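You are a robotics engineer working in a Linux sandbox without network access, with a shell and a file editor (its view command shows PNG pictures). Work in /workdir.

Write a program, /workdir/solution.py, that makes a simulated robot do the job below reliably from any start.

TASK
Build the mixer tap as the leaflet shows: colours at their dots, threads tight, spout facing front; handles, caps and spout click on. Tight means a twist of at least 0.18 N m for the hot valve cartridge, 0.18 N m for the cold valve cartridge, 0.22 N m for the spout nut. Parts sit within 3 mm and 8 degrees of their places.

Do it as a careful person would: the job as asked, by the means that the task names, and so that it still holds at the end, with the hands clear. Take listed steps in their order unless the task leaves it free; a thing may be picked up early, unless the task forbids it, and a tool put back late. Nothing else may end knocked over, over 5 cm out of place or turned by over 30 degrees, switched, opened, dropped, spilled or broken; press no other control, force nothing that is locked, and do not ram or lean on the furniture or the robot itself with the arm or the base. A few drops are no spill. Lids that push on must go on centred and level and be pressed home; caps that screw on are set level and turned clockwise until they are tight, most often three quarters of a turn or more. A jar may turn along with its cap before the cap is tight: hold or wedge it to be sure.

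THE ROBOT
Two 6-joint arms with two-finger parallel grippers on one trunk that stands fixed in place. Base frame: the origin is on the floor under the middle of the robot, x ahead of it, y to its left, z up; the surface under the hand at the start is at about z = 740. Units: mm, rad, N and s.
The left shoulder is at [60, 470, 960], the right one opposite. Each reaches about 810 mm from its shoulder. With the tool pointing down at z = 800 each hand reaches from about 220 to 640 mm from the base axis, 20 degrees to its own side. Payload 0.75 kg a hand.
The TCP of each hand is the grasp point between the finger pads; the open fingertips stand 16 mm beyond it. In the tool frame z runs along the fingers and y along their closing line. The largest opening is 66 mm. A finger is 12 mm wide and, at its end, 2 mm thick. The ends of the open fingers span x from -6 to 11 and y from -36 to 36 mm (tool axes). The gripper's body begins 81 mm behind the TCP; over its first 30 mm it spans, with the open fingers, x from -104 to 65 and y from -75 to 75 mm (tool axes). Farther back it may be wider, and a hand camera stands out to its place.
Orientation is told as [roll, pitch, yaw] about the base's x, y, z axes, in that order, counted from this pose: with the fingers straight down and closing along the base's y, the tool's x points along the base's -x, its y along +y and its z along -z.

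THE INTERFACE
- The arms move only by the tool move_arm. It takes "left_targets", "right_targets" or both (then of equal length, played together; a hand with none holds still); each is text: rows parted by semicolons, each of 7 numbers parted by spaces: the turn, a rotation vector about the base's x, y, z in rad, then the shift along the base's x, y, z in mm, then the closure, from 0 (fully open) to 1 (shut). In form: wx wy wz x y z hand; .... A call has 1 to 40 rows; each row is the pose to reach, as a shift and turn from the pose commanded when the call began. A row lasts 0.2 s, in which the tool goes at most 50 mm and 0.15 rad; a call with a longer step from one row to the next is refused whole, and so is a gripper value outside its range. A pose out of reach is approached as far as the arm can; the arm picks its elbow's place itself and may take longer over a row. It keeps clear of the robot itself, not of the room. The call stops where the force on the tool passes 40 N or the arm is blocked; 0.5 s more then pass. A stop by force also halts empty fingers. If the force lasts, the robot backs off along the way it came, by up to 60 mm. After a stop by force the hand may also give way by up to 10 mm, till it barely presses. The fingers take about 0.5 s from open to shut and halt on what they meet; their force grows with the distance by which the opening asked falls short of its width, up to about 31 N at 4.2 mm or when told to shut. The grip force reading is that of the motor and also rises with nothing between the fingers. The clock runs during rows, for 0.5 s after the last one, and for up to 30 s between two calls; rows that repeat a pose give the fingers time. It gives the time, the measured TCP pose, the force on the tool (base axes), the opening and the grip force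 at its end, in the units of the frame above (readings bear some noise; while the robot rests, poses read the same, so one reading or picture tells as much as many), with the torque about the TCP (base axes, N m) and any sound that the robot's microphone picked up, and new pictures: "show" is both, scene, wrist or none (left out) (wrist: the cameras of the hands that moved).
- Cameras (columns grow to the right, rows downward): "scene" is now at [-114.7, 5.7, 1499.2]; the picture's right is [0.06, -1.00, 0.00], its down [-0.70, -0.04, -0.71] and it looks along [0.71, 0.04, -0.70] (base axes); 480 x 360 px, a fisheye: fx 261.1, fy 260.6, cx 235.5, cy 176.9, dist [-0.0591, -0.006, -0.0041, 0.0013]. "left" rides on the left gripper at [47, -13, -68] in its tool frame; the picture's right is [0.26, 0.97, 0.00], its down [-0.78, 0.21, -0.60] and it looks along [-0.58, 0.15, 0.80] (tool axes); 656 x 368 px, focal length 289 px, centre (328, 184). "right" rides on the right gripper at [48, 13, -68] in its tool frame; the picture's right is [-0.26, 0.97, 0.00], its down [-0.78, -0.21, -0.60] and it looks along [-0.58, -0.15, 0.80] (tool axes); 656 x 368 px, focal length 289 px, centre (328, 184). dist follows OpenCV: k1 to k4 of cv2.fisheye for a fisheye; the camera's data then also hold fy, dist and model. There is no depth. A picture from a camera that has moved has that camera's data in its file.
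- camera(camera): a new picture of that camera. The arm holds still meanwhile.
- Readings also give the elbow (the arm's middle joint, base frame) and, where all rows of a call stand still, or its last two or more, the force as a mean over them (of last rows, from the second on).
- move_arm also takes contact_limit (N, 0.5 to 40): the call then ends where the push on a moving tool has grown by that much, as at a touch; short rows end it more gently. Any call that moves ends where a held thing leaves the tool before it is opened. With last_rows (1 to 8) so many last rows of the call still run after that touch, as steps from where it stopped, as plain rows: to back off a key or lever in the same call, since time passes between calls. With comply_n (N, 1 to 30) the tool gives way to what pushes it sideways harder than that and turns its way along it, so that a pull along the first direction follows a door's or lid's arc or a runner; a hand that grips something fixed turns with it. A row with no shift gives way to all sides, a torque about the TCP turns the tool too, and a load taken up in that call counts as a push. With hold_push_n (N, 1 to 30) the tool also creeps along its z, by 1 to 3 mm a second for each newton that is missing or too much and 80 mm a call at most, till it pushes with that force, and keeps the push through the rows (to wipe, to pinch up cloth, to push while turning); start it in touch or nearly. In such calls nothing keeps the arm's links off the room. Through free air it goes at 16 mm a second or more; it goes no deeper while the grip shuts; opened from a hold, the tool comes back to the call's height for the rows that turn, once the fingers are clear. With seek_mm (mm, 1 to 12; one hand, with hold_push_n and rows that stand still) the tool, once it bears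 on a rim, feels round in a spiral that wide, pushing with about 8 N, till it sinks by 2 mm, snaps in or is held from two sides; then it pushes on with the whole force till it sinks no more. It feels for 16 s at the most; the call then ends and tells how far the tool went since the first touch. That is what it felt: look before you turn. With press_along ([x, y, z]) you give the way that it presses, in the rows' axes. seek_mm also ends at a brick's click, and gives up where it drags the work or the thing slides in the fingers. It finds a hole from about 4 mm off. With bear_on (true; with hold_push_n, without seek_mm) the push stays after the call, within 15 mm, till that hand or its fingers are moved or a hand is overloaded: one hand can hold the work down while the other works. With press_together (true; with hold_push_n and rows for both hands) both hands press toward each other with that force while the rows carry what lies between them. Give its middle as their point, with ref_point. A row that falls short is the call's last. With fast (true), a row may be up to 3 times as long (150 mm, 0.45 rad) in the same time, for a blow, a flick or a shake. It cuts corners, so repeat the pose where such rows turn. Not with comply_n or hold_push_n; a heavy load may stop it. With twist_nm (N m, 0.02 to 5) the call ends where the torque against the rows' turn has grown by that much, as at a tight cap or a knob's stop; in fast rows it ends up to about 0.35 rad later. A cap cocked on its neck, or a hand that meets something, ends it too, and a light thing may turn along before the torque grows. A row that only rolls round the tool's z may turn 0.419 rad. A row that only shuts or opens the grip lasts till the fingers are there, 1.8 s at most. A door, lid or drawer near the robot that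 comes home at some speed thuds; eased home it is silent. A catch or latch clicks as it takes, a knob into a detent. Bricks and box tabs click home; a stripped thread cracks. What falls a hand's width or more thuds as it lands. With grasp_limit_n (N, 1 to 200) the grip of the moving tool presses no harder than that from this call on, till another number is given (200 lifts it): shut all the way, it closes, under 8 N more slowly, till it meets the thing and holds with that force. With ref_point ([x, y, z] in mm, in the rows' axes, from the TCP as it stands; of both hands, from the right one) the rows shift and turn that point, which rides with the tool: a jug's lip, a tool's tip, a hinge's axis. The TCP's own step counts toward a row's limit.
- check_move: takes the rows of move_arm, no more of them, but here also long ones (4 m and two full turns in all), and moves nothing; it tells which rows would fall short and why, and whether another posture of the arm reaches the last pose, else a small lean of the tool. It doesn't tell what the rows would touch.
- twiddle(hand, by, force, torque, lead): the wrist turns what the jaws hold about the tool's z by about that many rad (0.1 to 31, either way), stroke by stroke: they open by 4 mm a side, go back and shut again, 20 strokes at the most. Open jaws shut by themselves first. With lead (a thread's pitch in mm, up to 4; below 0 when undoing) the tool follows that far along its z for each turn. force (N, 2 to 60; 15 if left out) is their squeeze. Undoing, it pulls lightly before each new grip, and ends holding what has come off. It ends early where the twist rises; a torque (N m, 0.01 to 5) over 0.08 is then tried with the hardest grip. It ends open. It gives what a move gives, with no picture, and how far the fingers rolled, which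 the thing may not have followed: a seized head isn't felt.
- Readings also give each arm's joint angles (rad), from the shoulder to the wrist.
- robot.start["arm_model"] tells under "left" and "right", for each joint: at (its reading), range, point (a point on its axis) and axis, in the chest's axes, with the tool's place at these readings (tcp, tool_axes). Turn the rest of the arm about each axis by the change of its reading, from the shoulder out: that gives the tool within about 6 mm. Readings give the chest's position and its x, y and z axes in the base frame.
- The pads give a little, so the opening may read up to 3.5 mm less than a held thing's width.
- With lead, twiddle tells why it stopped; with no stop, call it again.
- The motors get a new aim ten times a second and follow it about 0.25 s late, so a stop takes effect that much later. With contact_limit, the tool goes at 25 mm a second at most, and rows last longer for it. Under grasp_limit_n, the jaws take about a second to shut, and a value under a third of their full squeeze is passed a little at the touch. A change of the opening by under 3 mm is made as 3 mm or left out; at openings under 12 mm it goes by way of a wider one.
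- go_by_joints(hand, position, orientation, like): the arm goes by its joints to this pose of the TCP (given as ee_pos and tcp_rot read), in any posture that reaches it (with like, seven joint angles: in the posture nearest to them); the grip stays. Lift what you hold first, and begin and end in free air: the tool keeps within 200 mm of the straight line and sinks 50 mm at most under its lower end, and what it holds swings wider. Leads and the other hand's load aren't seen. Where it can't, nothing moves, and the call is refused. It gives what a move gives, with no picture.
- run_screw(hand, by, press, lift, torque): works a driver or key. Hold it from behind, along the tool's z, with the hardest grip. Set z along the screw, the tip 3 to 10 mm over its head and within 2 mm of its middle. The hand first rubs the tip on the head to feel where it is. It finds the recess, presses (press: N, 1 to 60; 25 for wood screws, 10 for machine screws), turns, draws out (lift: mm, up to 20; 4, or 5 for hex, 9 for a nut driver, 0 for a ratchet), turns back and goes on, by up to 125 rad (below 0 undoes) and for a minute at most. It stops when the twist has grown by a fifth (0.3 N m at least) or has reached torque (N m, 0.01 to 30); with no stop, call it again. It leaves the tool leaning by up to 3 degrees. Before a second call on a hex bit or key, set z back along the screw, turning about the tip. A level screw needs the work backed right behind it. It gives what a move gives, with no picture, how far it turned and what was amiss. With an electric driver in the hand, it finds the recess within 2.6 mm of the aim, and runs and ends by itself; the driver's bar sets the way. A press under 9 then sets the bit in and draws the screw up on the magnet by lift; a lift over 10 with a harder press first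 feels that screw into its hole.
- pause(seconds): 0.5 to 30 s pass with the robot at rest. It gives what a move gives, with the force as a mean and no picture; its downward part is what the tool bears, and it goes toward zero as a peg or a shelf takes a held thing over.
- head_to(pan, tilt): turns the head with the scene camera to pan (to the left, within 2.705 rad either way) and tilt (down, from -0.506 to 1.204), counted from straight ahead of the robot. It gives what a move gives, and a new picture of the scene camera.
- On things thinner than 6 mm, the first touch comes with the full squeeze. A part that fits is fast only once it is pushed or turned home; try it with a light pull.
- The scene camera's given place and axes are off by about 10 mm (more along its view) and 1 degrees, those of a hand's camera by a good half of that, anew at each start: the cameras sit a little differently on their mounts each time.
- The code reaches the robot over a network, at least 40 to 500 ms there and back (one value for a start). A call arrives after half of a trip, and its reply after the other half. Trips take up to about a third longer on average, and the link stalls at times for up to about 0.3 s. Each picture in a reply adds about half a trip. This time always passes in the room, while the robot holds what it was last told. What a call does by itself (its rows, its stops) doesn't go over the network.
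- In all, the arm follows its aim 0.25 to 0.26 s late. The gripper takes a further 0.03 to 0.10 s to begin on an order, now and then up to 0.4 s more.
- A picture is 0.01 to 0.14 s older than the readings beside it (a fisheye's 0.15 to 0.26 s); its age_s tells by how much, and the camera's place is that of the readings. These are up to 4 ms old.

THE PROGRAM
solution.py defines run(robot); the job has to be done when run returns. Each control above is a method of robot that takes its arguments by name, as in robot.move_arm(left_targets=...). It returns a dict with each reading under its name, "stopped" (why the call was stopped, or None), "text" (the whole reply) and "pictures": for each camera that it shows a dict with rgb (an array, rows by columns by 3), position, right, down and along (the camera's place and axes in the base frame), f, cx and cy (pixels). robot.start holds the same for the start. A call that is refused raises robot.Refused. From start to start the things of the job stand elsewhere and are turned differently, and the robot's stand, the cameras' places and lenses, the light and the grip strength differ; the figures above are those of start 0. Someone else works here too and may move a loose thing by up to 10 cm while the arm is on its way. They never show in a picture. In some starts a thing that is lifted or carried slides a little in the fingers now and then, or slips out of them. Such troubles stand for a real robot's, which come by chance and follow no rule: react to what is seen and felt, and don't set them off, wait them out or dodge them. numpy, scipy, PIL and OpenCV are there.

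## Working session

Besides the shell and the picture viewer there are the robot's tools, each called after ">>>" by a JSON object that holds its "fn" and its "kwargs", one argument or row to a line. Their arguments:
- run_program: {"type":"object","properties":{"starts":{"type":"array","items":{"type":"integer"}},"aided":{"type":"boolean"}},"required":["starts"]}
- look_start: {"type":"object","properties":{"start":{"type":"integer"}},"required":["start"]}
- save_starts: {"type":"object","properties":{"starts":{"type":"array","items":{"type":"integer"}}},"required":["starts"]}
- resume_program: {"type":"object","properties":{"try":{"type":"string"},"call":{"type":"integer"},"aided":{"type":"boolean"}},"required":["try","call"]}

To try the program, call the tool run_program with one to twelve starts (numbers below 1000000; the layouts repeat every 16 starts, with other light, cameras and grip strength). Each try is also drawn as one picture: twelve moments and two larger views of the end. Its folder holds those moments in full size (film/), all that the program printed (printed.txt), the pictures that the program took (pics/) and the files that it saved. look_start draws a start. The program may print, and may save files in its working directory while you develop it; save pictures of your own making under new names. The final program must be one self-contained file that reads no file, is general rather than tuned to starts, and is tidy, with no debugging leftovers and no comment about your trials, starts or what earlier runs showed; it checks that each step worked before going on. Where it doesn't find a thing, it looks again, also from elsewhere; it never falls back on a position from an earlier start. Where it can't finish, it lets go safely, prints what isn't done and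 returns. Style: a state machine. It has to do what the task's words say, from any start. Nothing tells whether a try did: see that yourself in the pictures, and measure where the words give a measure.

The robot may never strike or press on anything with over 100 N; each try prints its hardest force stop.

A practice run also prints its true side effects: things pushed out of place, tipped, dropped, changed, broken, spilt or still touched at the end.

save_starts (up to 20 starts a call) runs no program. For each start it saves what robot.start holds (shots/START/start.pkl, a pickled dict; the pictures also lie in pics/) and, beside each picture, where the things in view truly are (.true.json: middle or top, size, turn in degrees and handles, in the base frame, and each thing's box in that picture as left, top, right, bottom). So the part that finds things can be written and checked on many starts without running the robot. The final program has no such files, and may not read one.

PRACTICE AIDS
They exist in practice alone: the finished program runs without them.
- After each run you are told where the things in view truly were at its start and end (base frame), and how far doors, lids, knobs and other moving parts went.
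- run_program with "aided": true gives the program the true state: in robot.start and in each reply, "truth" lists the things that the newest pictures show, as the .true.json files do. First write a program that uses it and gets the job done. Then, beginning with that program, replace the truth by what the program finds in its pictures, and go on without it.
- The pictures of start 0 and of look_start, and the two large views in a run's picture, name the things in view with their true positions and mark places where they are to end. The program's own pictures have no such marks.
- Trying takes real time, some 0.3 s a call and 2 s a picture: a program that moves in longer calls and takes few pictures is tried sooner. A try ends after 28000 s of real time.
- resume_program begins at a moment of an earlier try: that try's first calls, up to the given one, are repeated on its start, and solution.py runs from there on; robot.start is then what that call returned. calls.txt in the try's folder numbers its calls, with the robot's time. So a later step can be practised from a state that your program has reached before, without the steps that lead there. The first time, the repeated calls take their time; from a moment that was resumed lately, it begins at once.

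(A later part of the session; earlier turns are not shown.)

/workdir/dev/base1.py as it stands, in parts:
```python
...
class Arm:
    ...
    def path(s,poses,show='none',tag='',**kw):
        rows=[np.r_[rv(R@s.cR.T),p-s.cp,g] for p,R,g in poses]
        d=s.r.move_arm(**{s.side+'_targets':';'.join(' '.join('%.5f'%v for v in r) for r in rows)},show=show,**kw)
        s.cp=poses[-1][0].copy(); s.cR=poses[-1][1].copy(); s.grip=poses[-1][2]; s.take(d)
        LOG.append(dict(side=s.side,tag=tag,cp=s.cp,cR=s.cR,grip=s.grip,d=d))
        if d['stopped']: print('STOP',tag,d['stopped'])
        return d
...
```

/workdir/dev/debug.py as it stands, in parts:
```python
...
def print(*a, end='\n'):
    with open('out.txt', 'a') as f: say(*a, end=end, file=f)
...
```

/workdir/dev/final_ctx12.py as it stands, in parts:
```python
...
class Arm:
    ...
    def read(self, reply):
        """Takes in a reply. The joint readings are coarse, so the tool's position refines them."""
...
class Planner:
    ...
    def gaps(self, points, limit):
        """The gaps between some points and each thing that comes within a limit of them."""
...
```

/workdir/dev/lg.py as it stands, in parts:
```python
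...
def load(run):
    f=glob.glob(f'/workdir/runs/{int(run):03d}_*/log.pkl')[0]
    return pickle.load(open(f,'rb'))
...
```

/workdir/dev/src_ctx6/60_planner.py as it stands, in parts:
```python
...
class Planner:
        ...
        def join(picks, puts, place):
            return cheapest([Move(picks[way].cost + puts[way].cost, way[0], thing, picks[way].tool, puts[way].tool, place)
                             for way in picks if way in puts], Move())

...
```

View /workdir/pics/m.png

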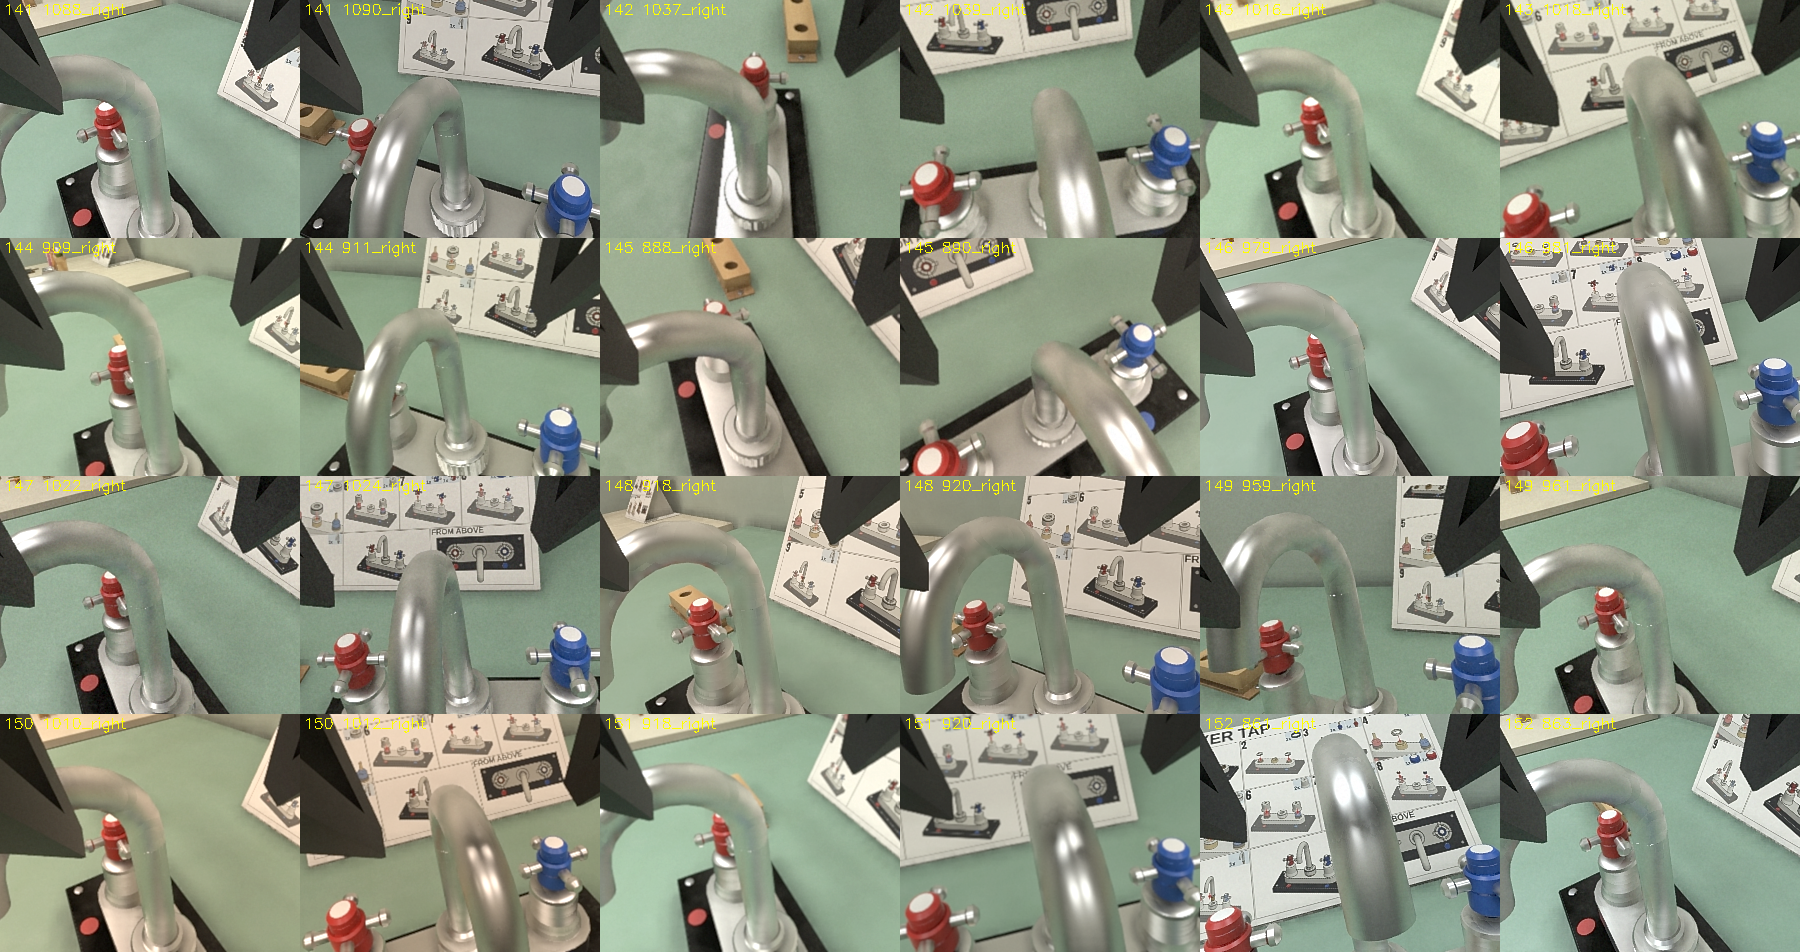

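```bash
cd /workdir; cat > dev/t125.py <<'E'
import sys,glob,re,pickle,numpy as np
run=sys.argv[1]
for d in sorted(glob.glob(f'/workdir/runs/{run}_start*')):
    txt=open(d+'/out.txt',errors='ignore').read()
    L={e['n']:e for e in pickle.load(open(d+'/log.pkl','rb'))}
    out=[]
    for m in re.finditer(r'\[(\d+)\] t=\d+ SCREW ([a-z ]+)\n(.*?)\[(\d+)\] t=\d+ (INSPECT|RECOVER)',txt,re.S):
        a,b=int(m[1]),int(m[4])
        side='left' if any('left_targets' in L[n]['kw'] for n in range(b-5,b)) else 'right'
        tq=[round(L[n]['d'][side+'_torque'][2]*100) for n in range(a+5,b) if side+'_torque' in L[n]['d'] and side+'_targets' in L[n]['kw'] and float(L[n]['kw'][side+'_targets'].split()[-1])>.99]
        out.append(f"{m[2][:4]}{'!' if m[5]!='INSPECT' else ''} free {np.median(tq[:len(tq)//2]):.0f} last {tq[-4:]}")
    print(d[-3:],' ; '.join(out))
E
python3 dev/t125.py 079; ls runs/080_start141/pics | grep png | wc -l;  ls runs/080_start141/pics | grep png | sort -n | tr '\n' ' '
```

```text
128 red  free 6 last [-2, 43, 39, 41] ; blue free 6 last [33, 30, 18, 35] ; nut free 5 last [8, 26, 45, 44]
130 red  free 4 last [39, 31, 33, 34] ; blue free 4 last [40, -1, 34, 34] ; nut free 5 last [12, 34, -7, 69]
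131 red  free 5 last [41, 34, 23, 35] ; blue free 5 last [26, 28, 36, 35] ; nut free 5 last [30, 49, 12, 60]
132 red  free 3 last [23, 27, 40, 41] ; blue free 4 last [20, 30, 28, 39] ; nut free 5 last [1, 27, 44, 44]
133 red  free 4 last [0, 38, 36, 33] ; blue free 6 last [13, 35, 28, 35] ; nut free 5 last [55, 21, 40, 44]
134 red  free 5 last [2, 42, 52, 36] ; blue free 4 last [36, 38, -4, 33] ; nut free 4 last [1, 16, 33, 47]
135 red  free 3 last [27, 31, 36, 42] ; blue free 4 last [41, 3, 29, 34] ; nut free 5 last [36, 5, 44, 63]
136 red  free 3 last [28, 28, 29, 33] ; blue free 5 last [30, 42, 44, 40] ; nut free 4 last [0, 33, 5, 42]
137 red  free 4 last [-4, 42, 41, 42] ; blue free 5 last [32, -8, 40, 41] ; nut free 4 last [45, 13, 26, 45]
138 red  free 6 last [-1, 44, 55, 47] ; blue free 5 last [4, 49, 44, 33] ; nut free 6 last [5, 4, 51, 33]
139 red  free 5 last [-2, 56, 48, 33] ; blue free 6 last [37, -13, 38, 35] ; nut free 4 last [10, 12, 10, 58]
140 red  free 4 last [26, 34, 43, 39] ; blue free 6 last [40, 34, 15, 38] ; nut free 6 last [14, -7, 22, 54]
105
000_left.png 000_right.png 000_scene.png 004_scene.png 007_left.png 008_left.png 010_left.png 011_left.png 012_left.png 015_left.png 017_left.png 022_right.png 023_right.png 025_right.png 026_right.png 027_right.png 030_right.png 032_right.png 035_right.png 038_scene.png 041_left.png 043_left.png 046_left.png 048_left.png 051_left.png 057_right.png 059_right.png 062_right.png 065_right.png 075_right.png 079_right.png 089_right.png 091_right.png 093_right.png 102_right.png 108_right.png 118_right.png 121_right.png 125_left.png 135_left.png 141_left.png 151_left.png 153_left.png 156_left.png 305_left.png 307_left.png 309_left.png 318_left.png 323_left.png 332_left.png 334_left.png 339_right.png 498_right.png 500_right.png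 504_left.png 513_left.png 518_left.png 527_left.png 529_left.png 534_right.png 542_right.png 547_right.png 556_right.png 558_right.png 561_right.png 776_right.png 779_right.png 781_right.png 860_right.png 862_right.png 868_left.png 877_left.png 881_left.png 894_left.png 896_left.png 899_right.png 911_right.png 915_right.png 928_right.png 930_right.png 933_left.png 941_left.png 945_left.png 961_left.png 964_left.png 968_right.png 975_right.png 979_right.png 993_right.png 995_right.png 998_left.png 1011_left.png 1015_left.png 1026_left.png 1028_left.png 1032_right.png 1040_right.png 1046_right.png 1055_right.png 1057_right.png 1060_right.png 1070_right.png 1074_right.png 1088_right.png 1090_right.png 
```

View /workdir/runs/080_start142/film.png

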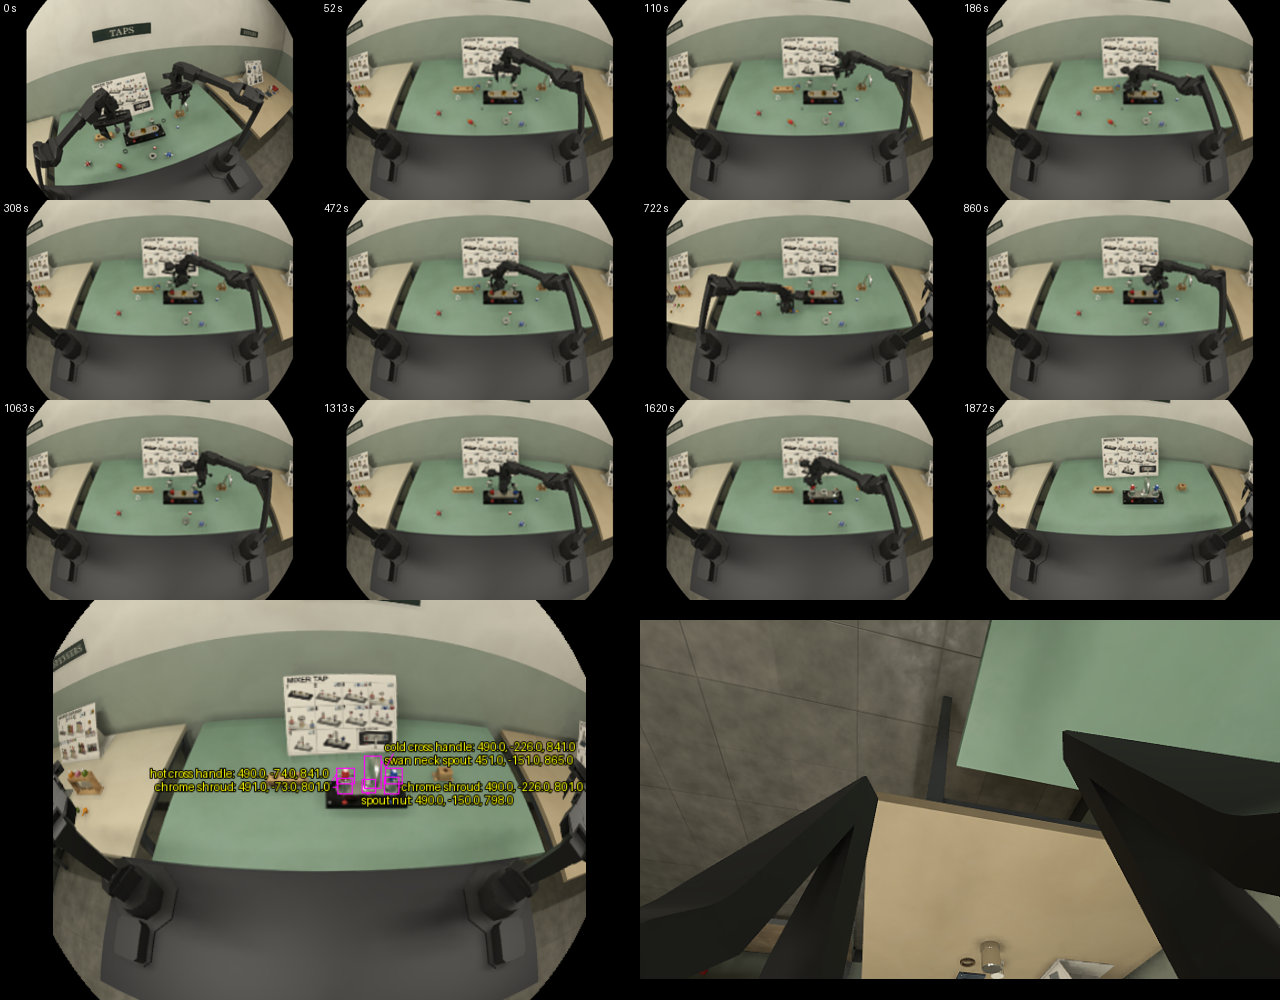

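```bash
cd /workdir; cat > dev/mid.py <<'E'
import sys, glob, cv2, numpy as np, os
run=sys.argv[1]; rows=[]
for d in sorted(glob.glob(f'/workdir/runs/{run}_start*'), key=lambda d:int(d.split('start')[-1])):
    fs=[f for f in sorted(glob.glob(d+'/pics/*.png'), key=lambda f:int(os.path.basename(f).split('_')[0])) if 'scene' not in f]
    n=np.array([int(os.path.basename(f).split('_')[0]) for f in fs]); gaps=np.flatnonzero(np.diff(n)>55)
    last=gaps[-1]; first=min(g for g in gaps if g>=last-5)
    pick=[fs[first-5],fs[last+1]]
    ims=[]
    for f in pick:
        im=cv2.imread(f)[::-1,::-1][128:368,118:538].astype(np.float32)
        im=(255*(im/np.percentile(im,99.5)).clip(0,1)**.8).astype(np.uint8)
        im=np.ascontiguousarray(im); cv2.putText(im,d.split('start')[-1]+' '+os.path.basename(f)[:-4],(3,14),0,.5,(0,255,255),1); ims.append(im)
    rows.append(np.hstack(ims))
cv2.imwrite('/workdir/pics/m2.png',np.vstack([np.hstack(rows[i:i+2]) for i in range(0,len(rows),2)]))
E
python3 dev/mid.py 080
```

```text
(no output)
```

View /workdir/pics/m2.png

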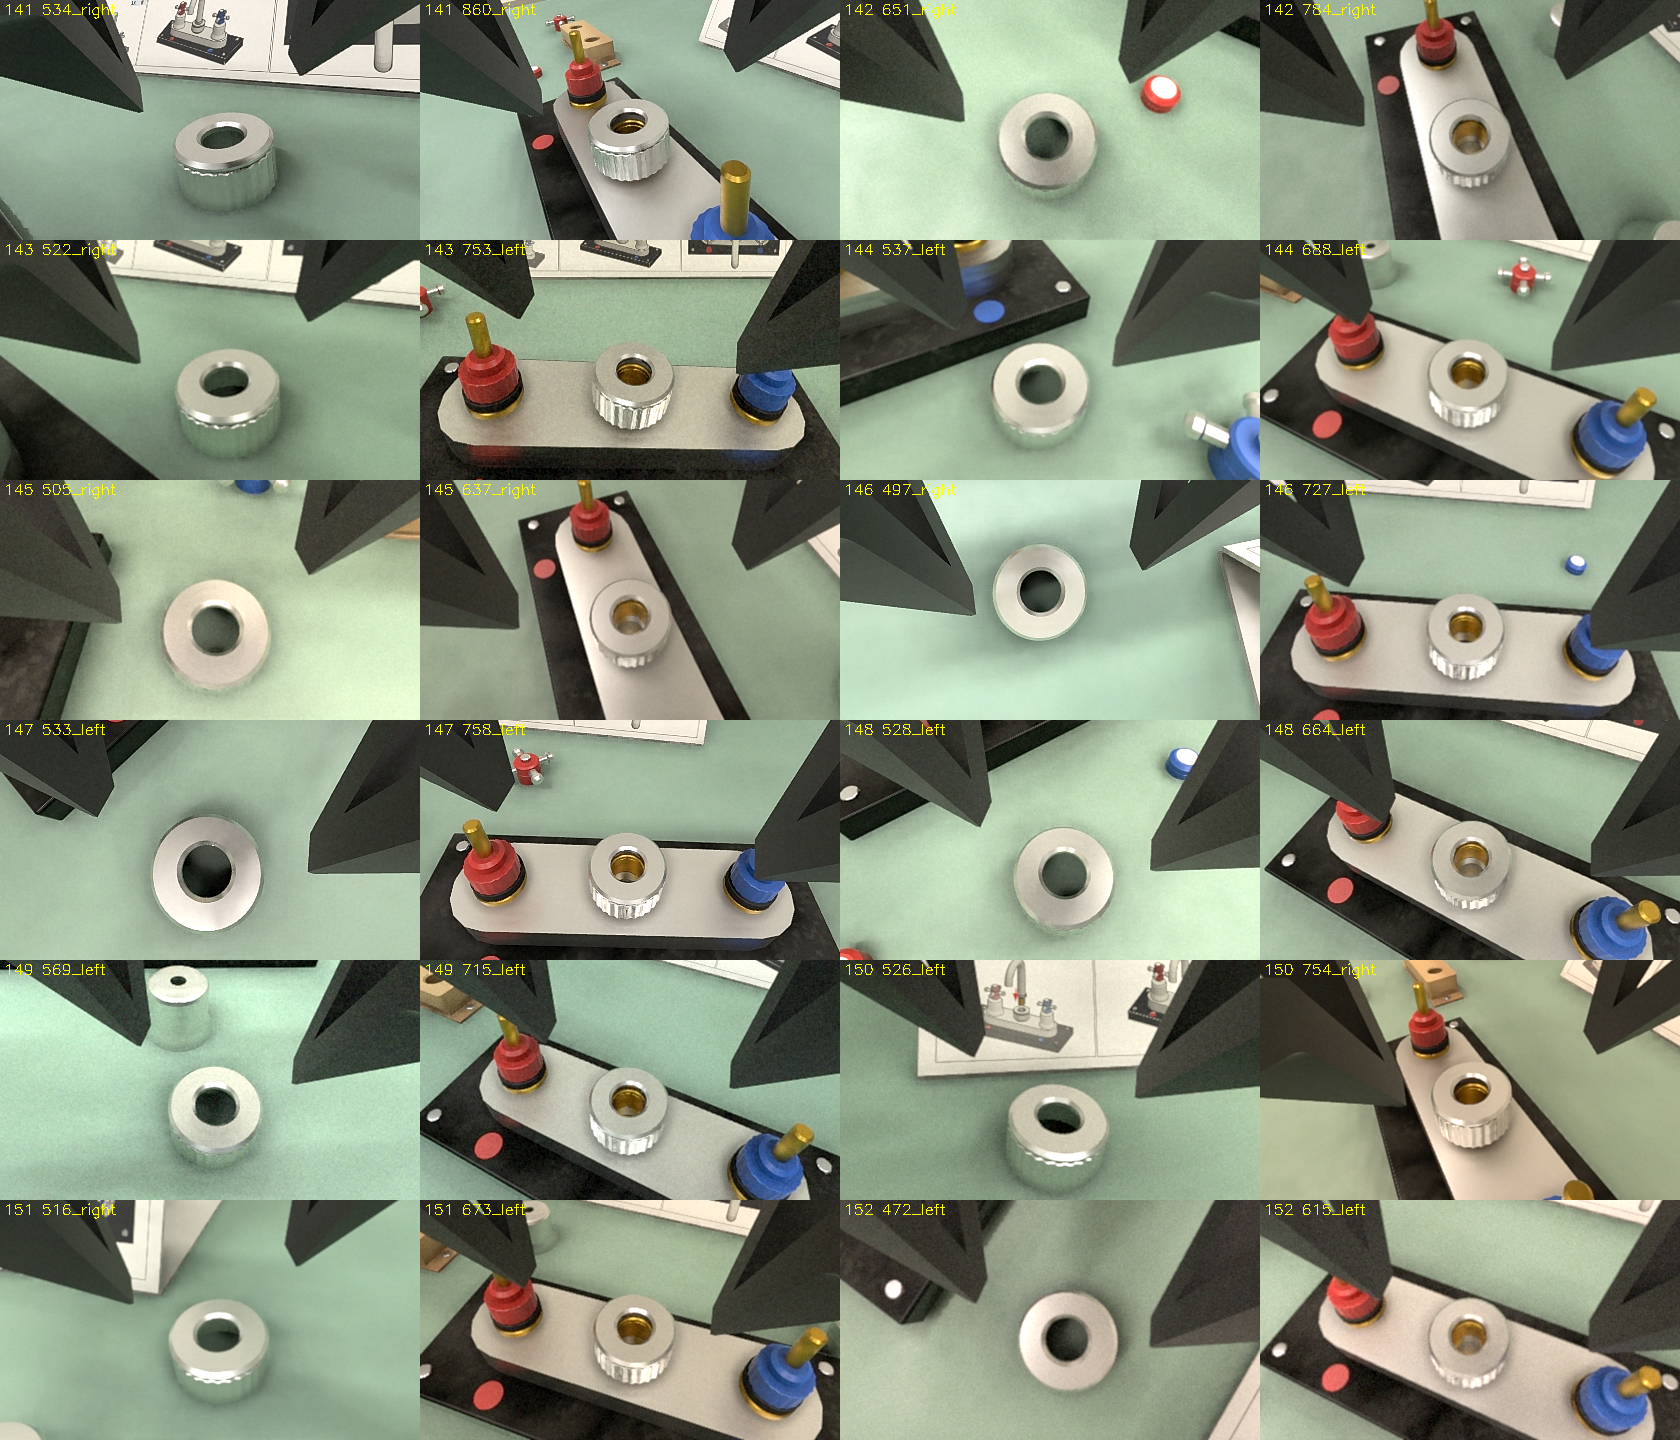

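```bash
cd /workdir; cat > dev/mid2.py <<'E'
import sys, glob, cv2, numpy as np, os
def tile(f,label):
    im=cv2.imread(f)[::-1,::-1][128:368,118:538].astype(np.float32)
    im=(255*(im/np.percentile(im,99.5)).clip(0,1)**.8).astype(np.uint8)
    im=np.ascontiguousarray(im); cv2.putText(im,label+' '+os.path.basename(f)[:-4],(3,14),0,.5,(0,255,255),1); return im
T=[]
for d in sorted(glob.glob('/workdir/runs/080_start*')):
    fs=[f for f in sorted(glob.glob(d+'/pics/*.png'), key=lambda f:int(os.path.basename(f).split('_')[0])) if 'scene' not in f]
    n=np.array([int(os.path.basename(f).split('_')[0]) for f in fs]); gaps=np.flatnonzero(np.diff(n)>55)
    last=gaps[-1]; first=min(g for g in gaps if g>=last-5)
    T.append(tile(fs[first-7],d[-3:]))
    if d.endswith('142'): g=max(g for g in gaps if g<first); X=[tile(f,'142') for f in fs[g+3:first-4]]
cv2.imwrite('/workdir/pics/m2.png',np.vstack([np.hstack(T[i:i+4]) for i in range(0,12,4)]))
while len(X)%6: X.append(np.zeros_like(X[0]))
m=np.vstack([np.hstack(X[i:i+6]) for i in range(0,len(X),6)]); cv2.imwrite('/workdir/pics/m3.png',cv2.resize(m,None,fx=.7,fy=.7,interpolation=cv2.INTER_AREA))
E
python3 dev/mid2.py
```

```text
(no output)
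```

View /workdir/pics/m2.png

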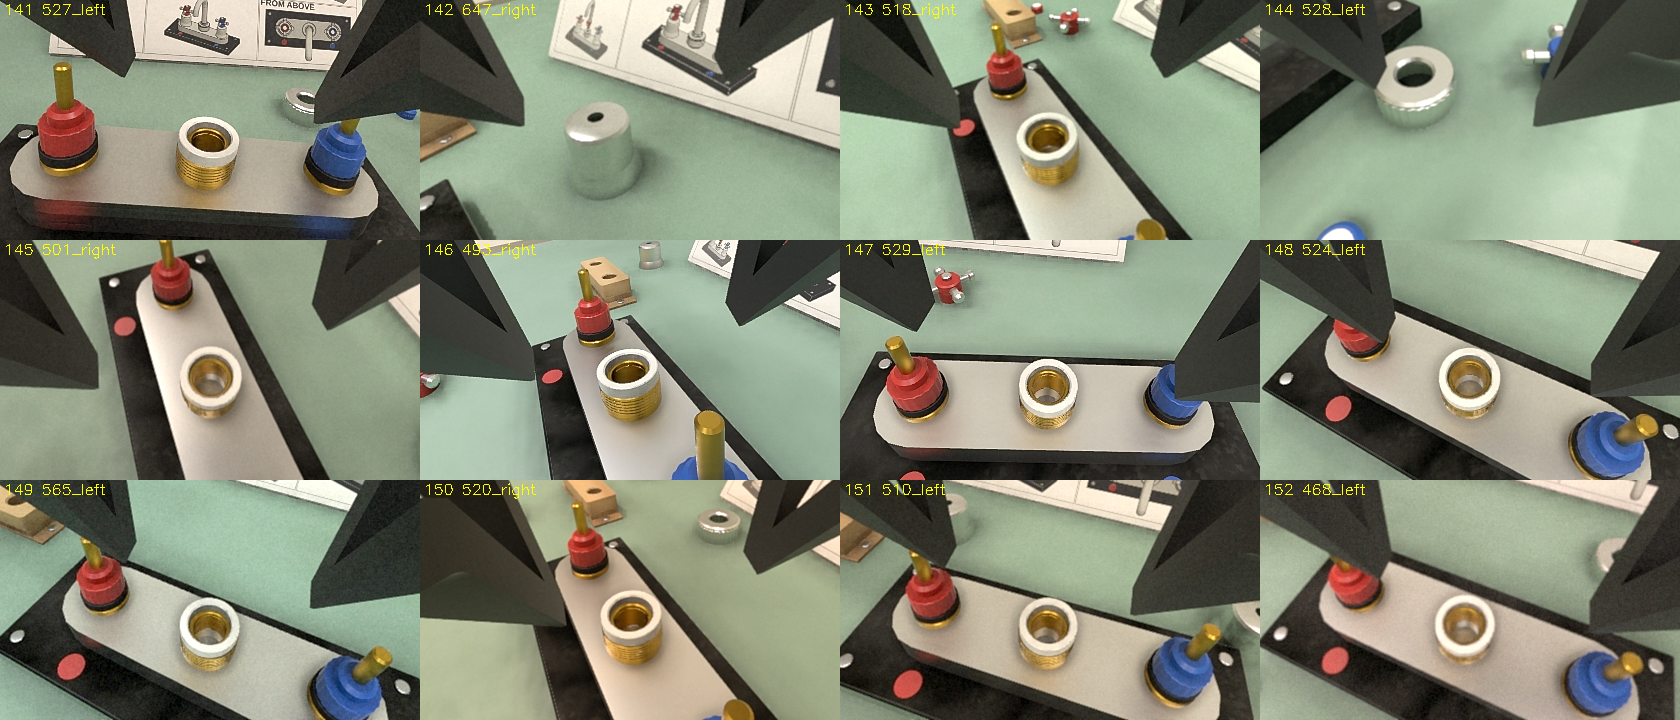

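View /workdir/pics/m3.png

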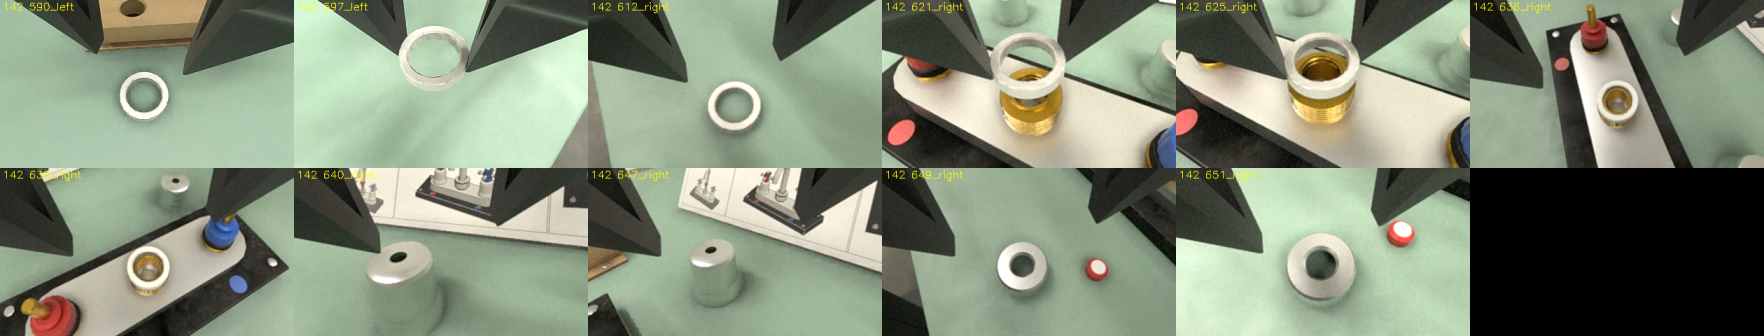

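```bash
cd /workdir; cat > dev/mid3.py <<'E'
import sys, glob, cv2, numpy as np, os
def tile(f,label):
    im=cv2.imread(f)[::-1,::-1].astype(np.float32)
    im=(255*(im/np.percentile(im,99.5)).clip(0,1)**.8).astype(np.uint8)
    im=cv2.resize(im,(328,184),interpolation=cv2.INTER_AREA); cv2.putText(im,label+' '+os.path.basename(f)[:-4],(3,14),0,.5,(0,255,255),1); return im
def pics(s,a,b):
    fs=sorted(glob.glob(f'/workdir/runs/080_start{s}/pics/*.png'), key=lambda f:int(os.path.basename(f).split('_')[0]))
    return [tile(f,str(s)) for f in fs if 'scene' not in f and a<=int(os.path.basename(f).split('_')[0])<=b]
X=pics(144,480,527)[:6]+pics(142,55,240)
while len(X)%6: X.append(np.zeros_like(X[0]))
cv2.imwrite('/workdir/pics/m3.png',np.vstack([np.hstack(X[i:i+6]) for i in range(0,len(X),6)]))
E
python3 dev/mid3.py
```

```text
(no output)
```

View /workdir/pics/m3.png

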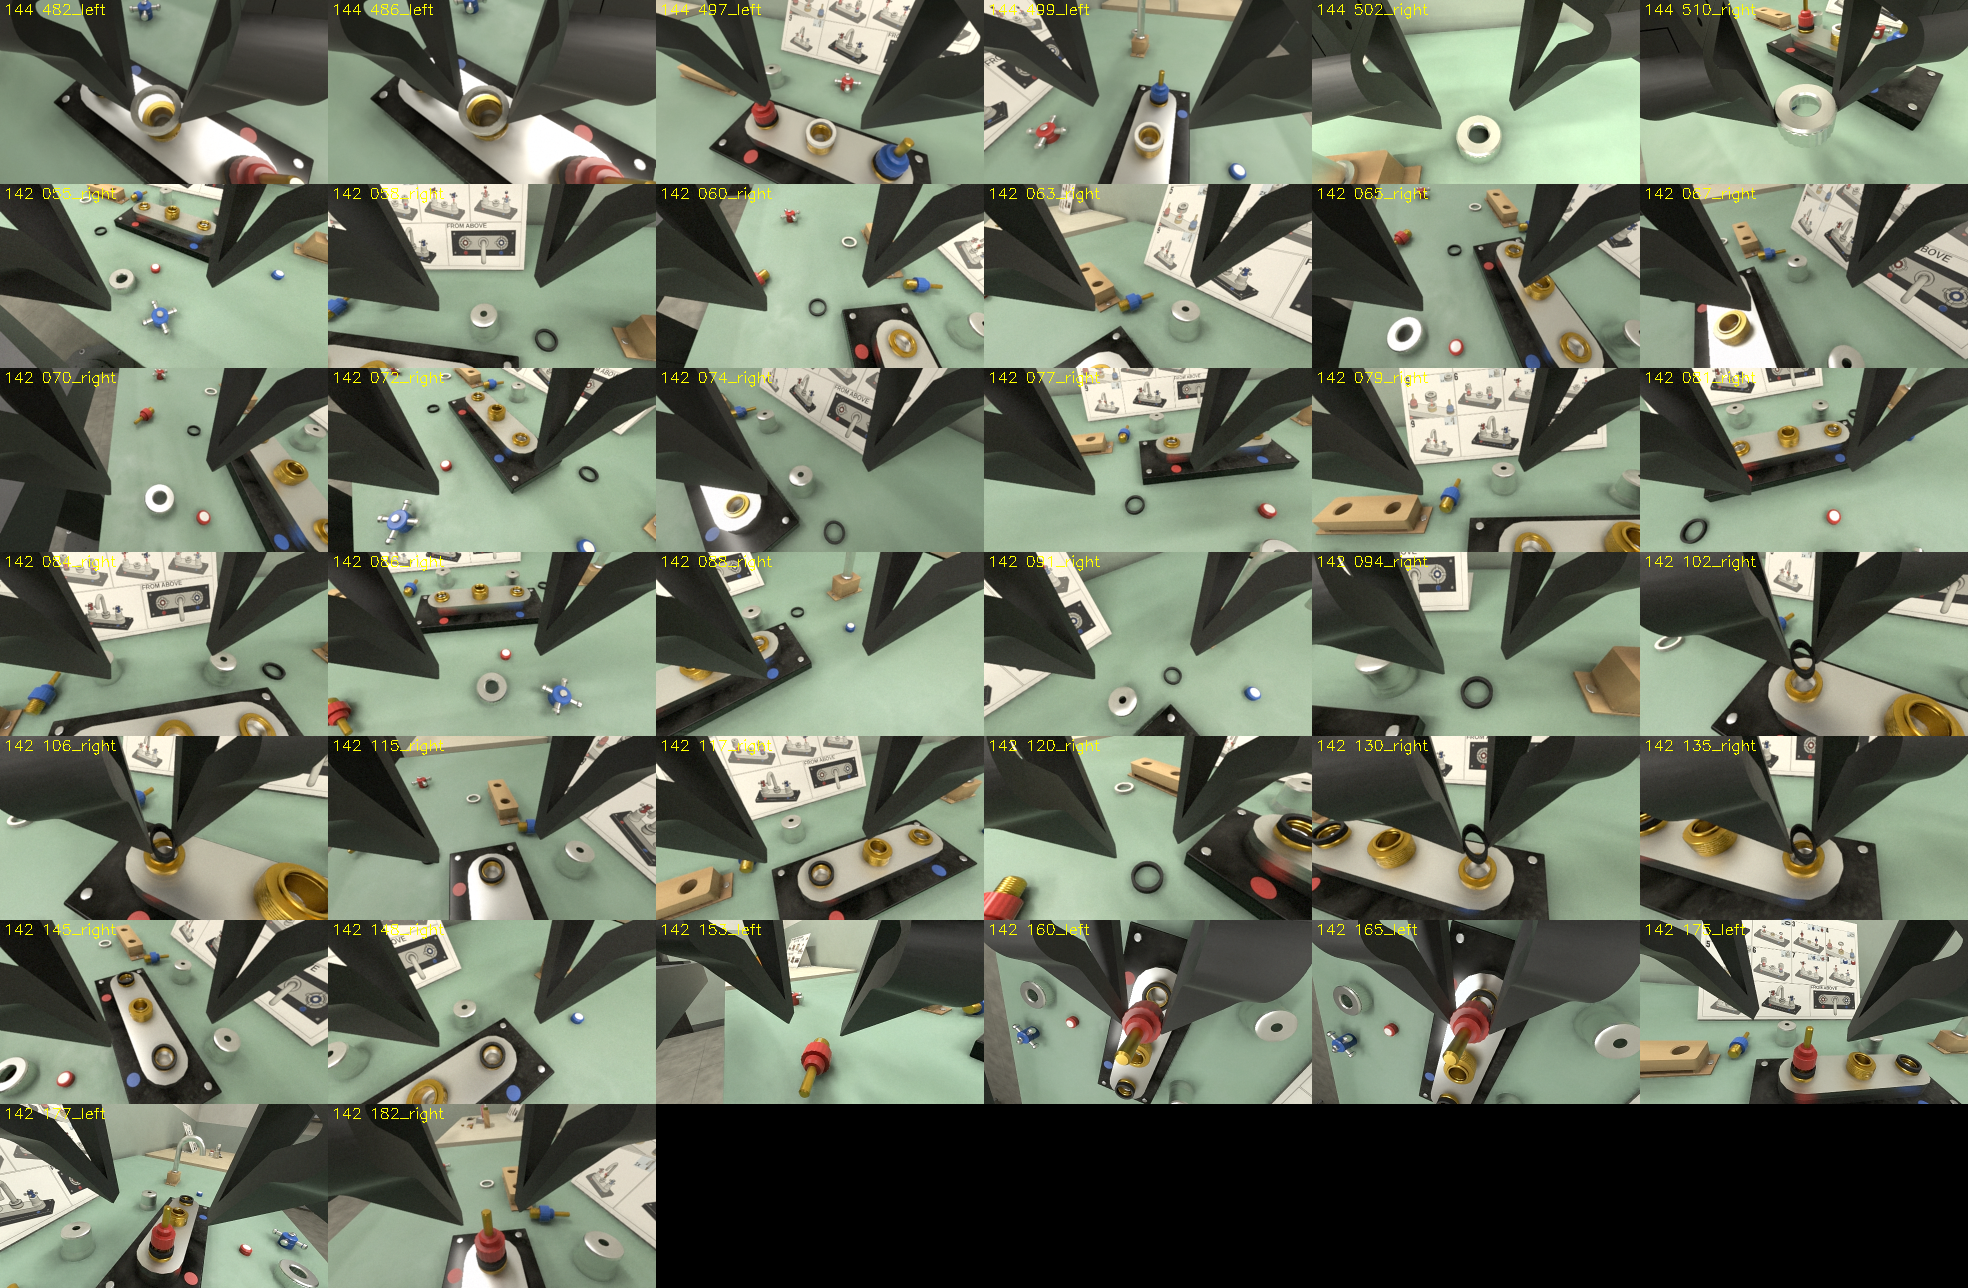

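```bash
cd /workdir; sed -i 's/^X=pics(144,480,527)\[:6\]+pics(142,55,240)/X=pics(142,240,592)/' dev/mid3.py; python3 dev/mid3.py
```

```text
(no output)
```

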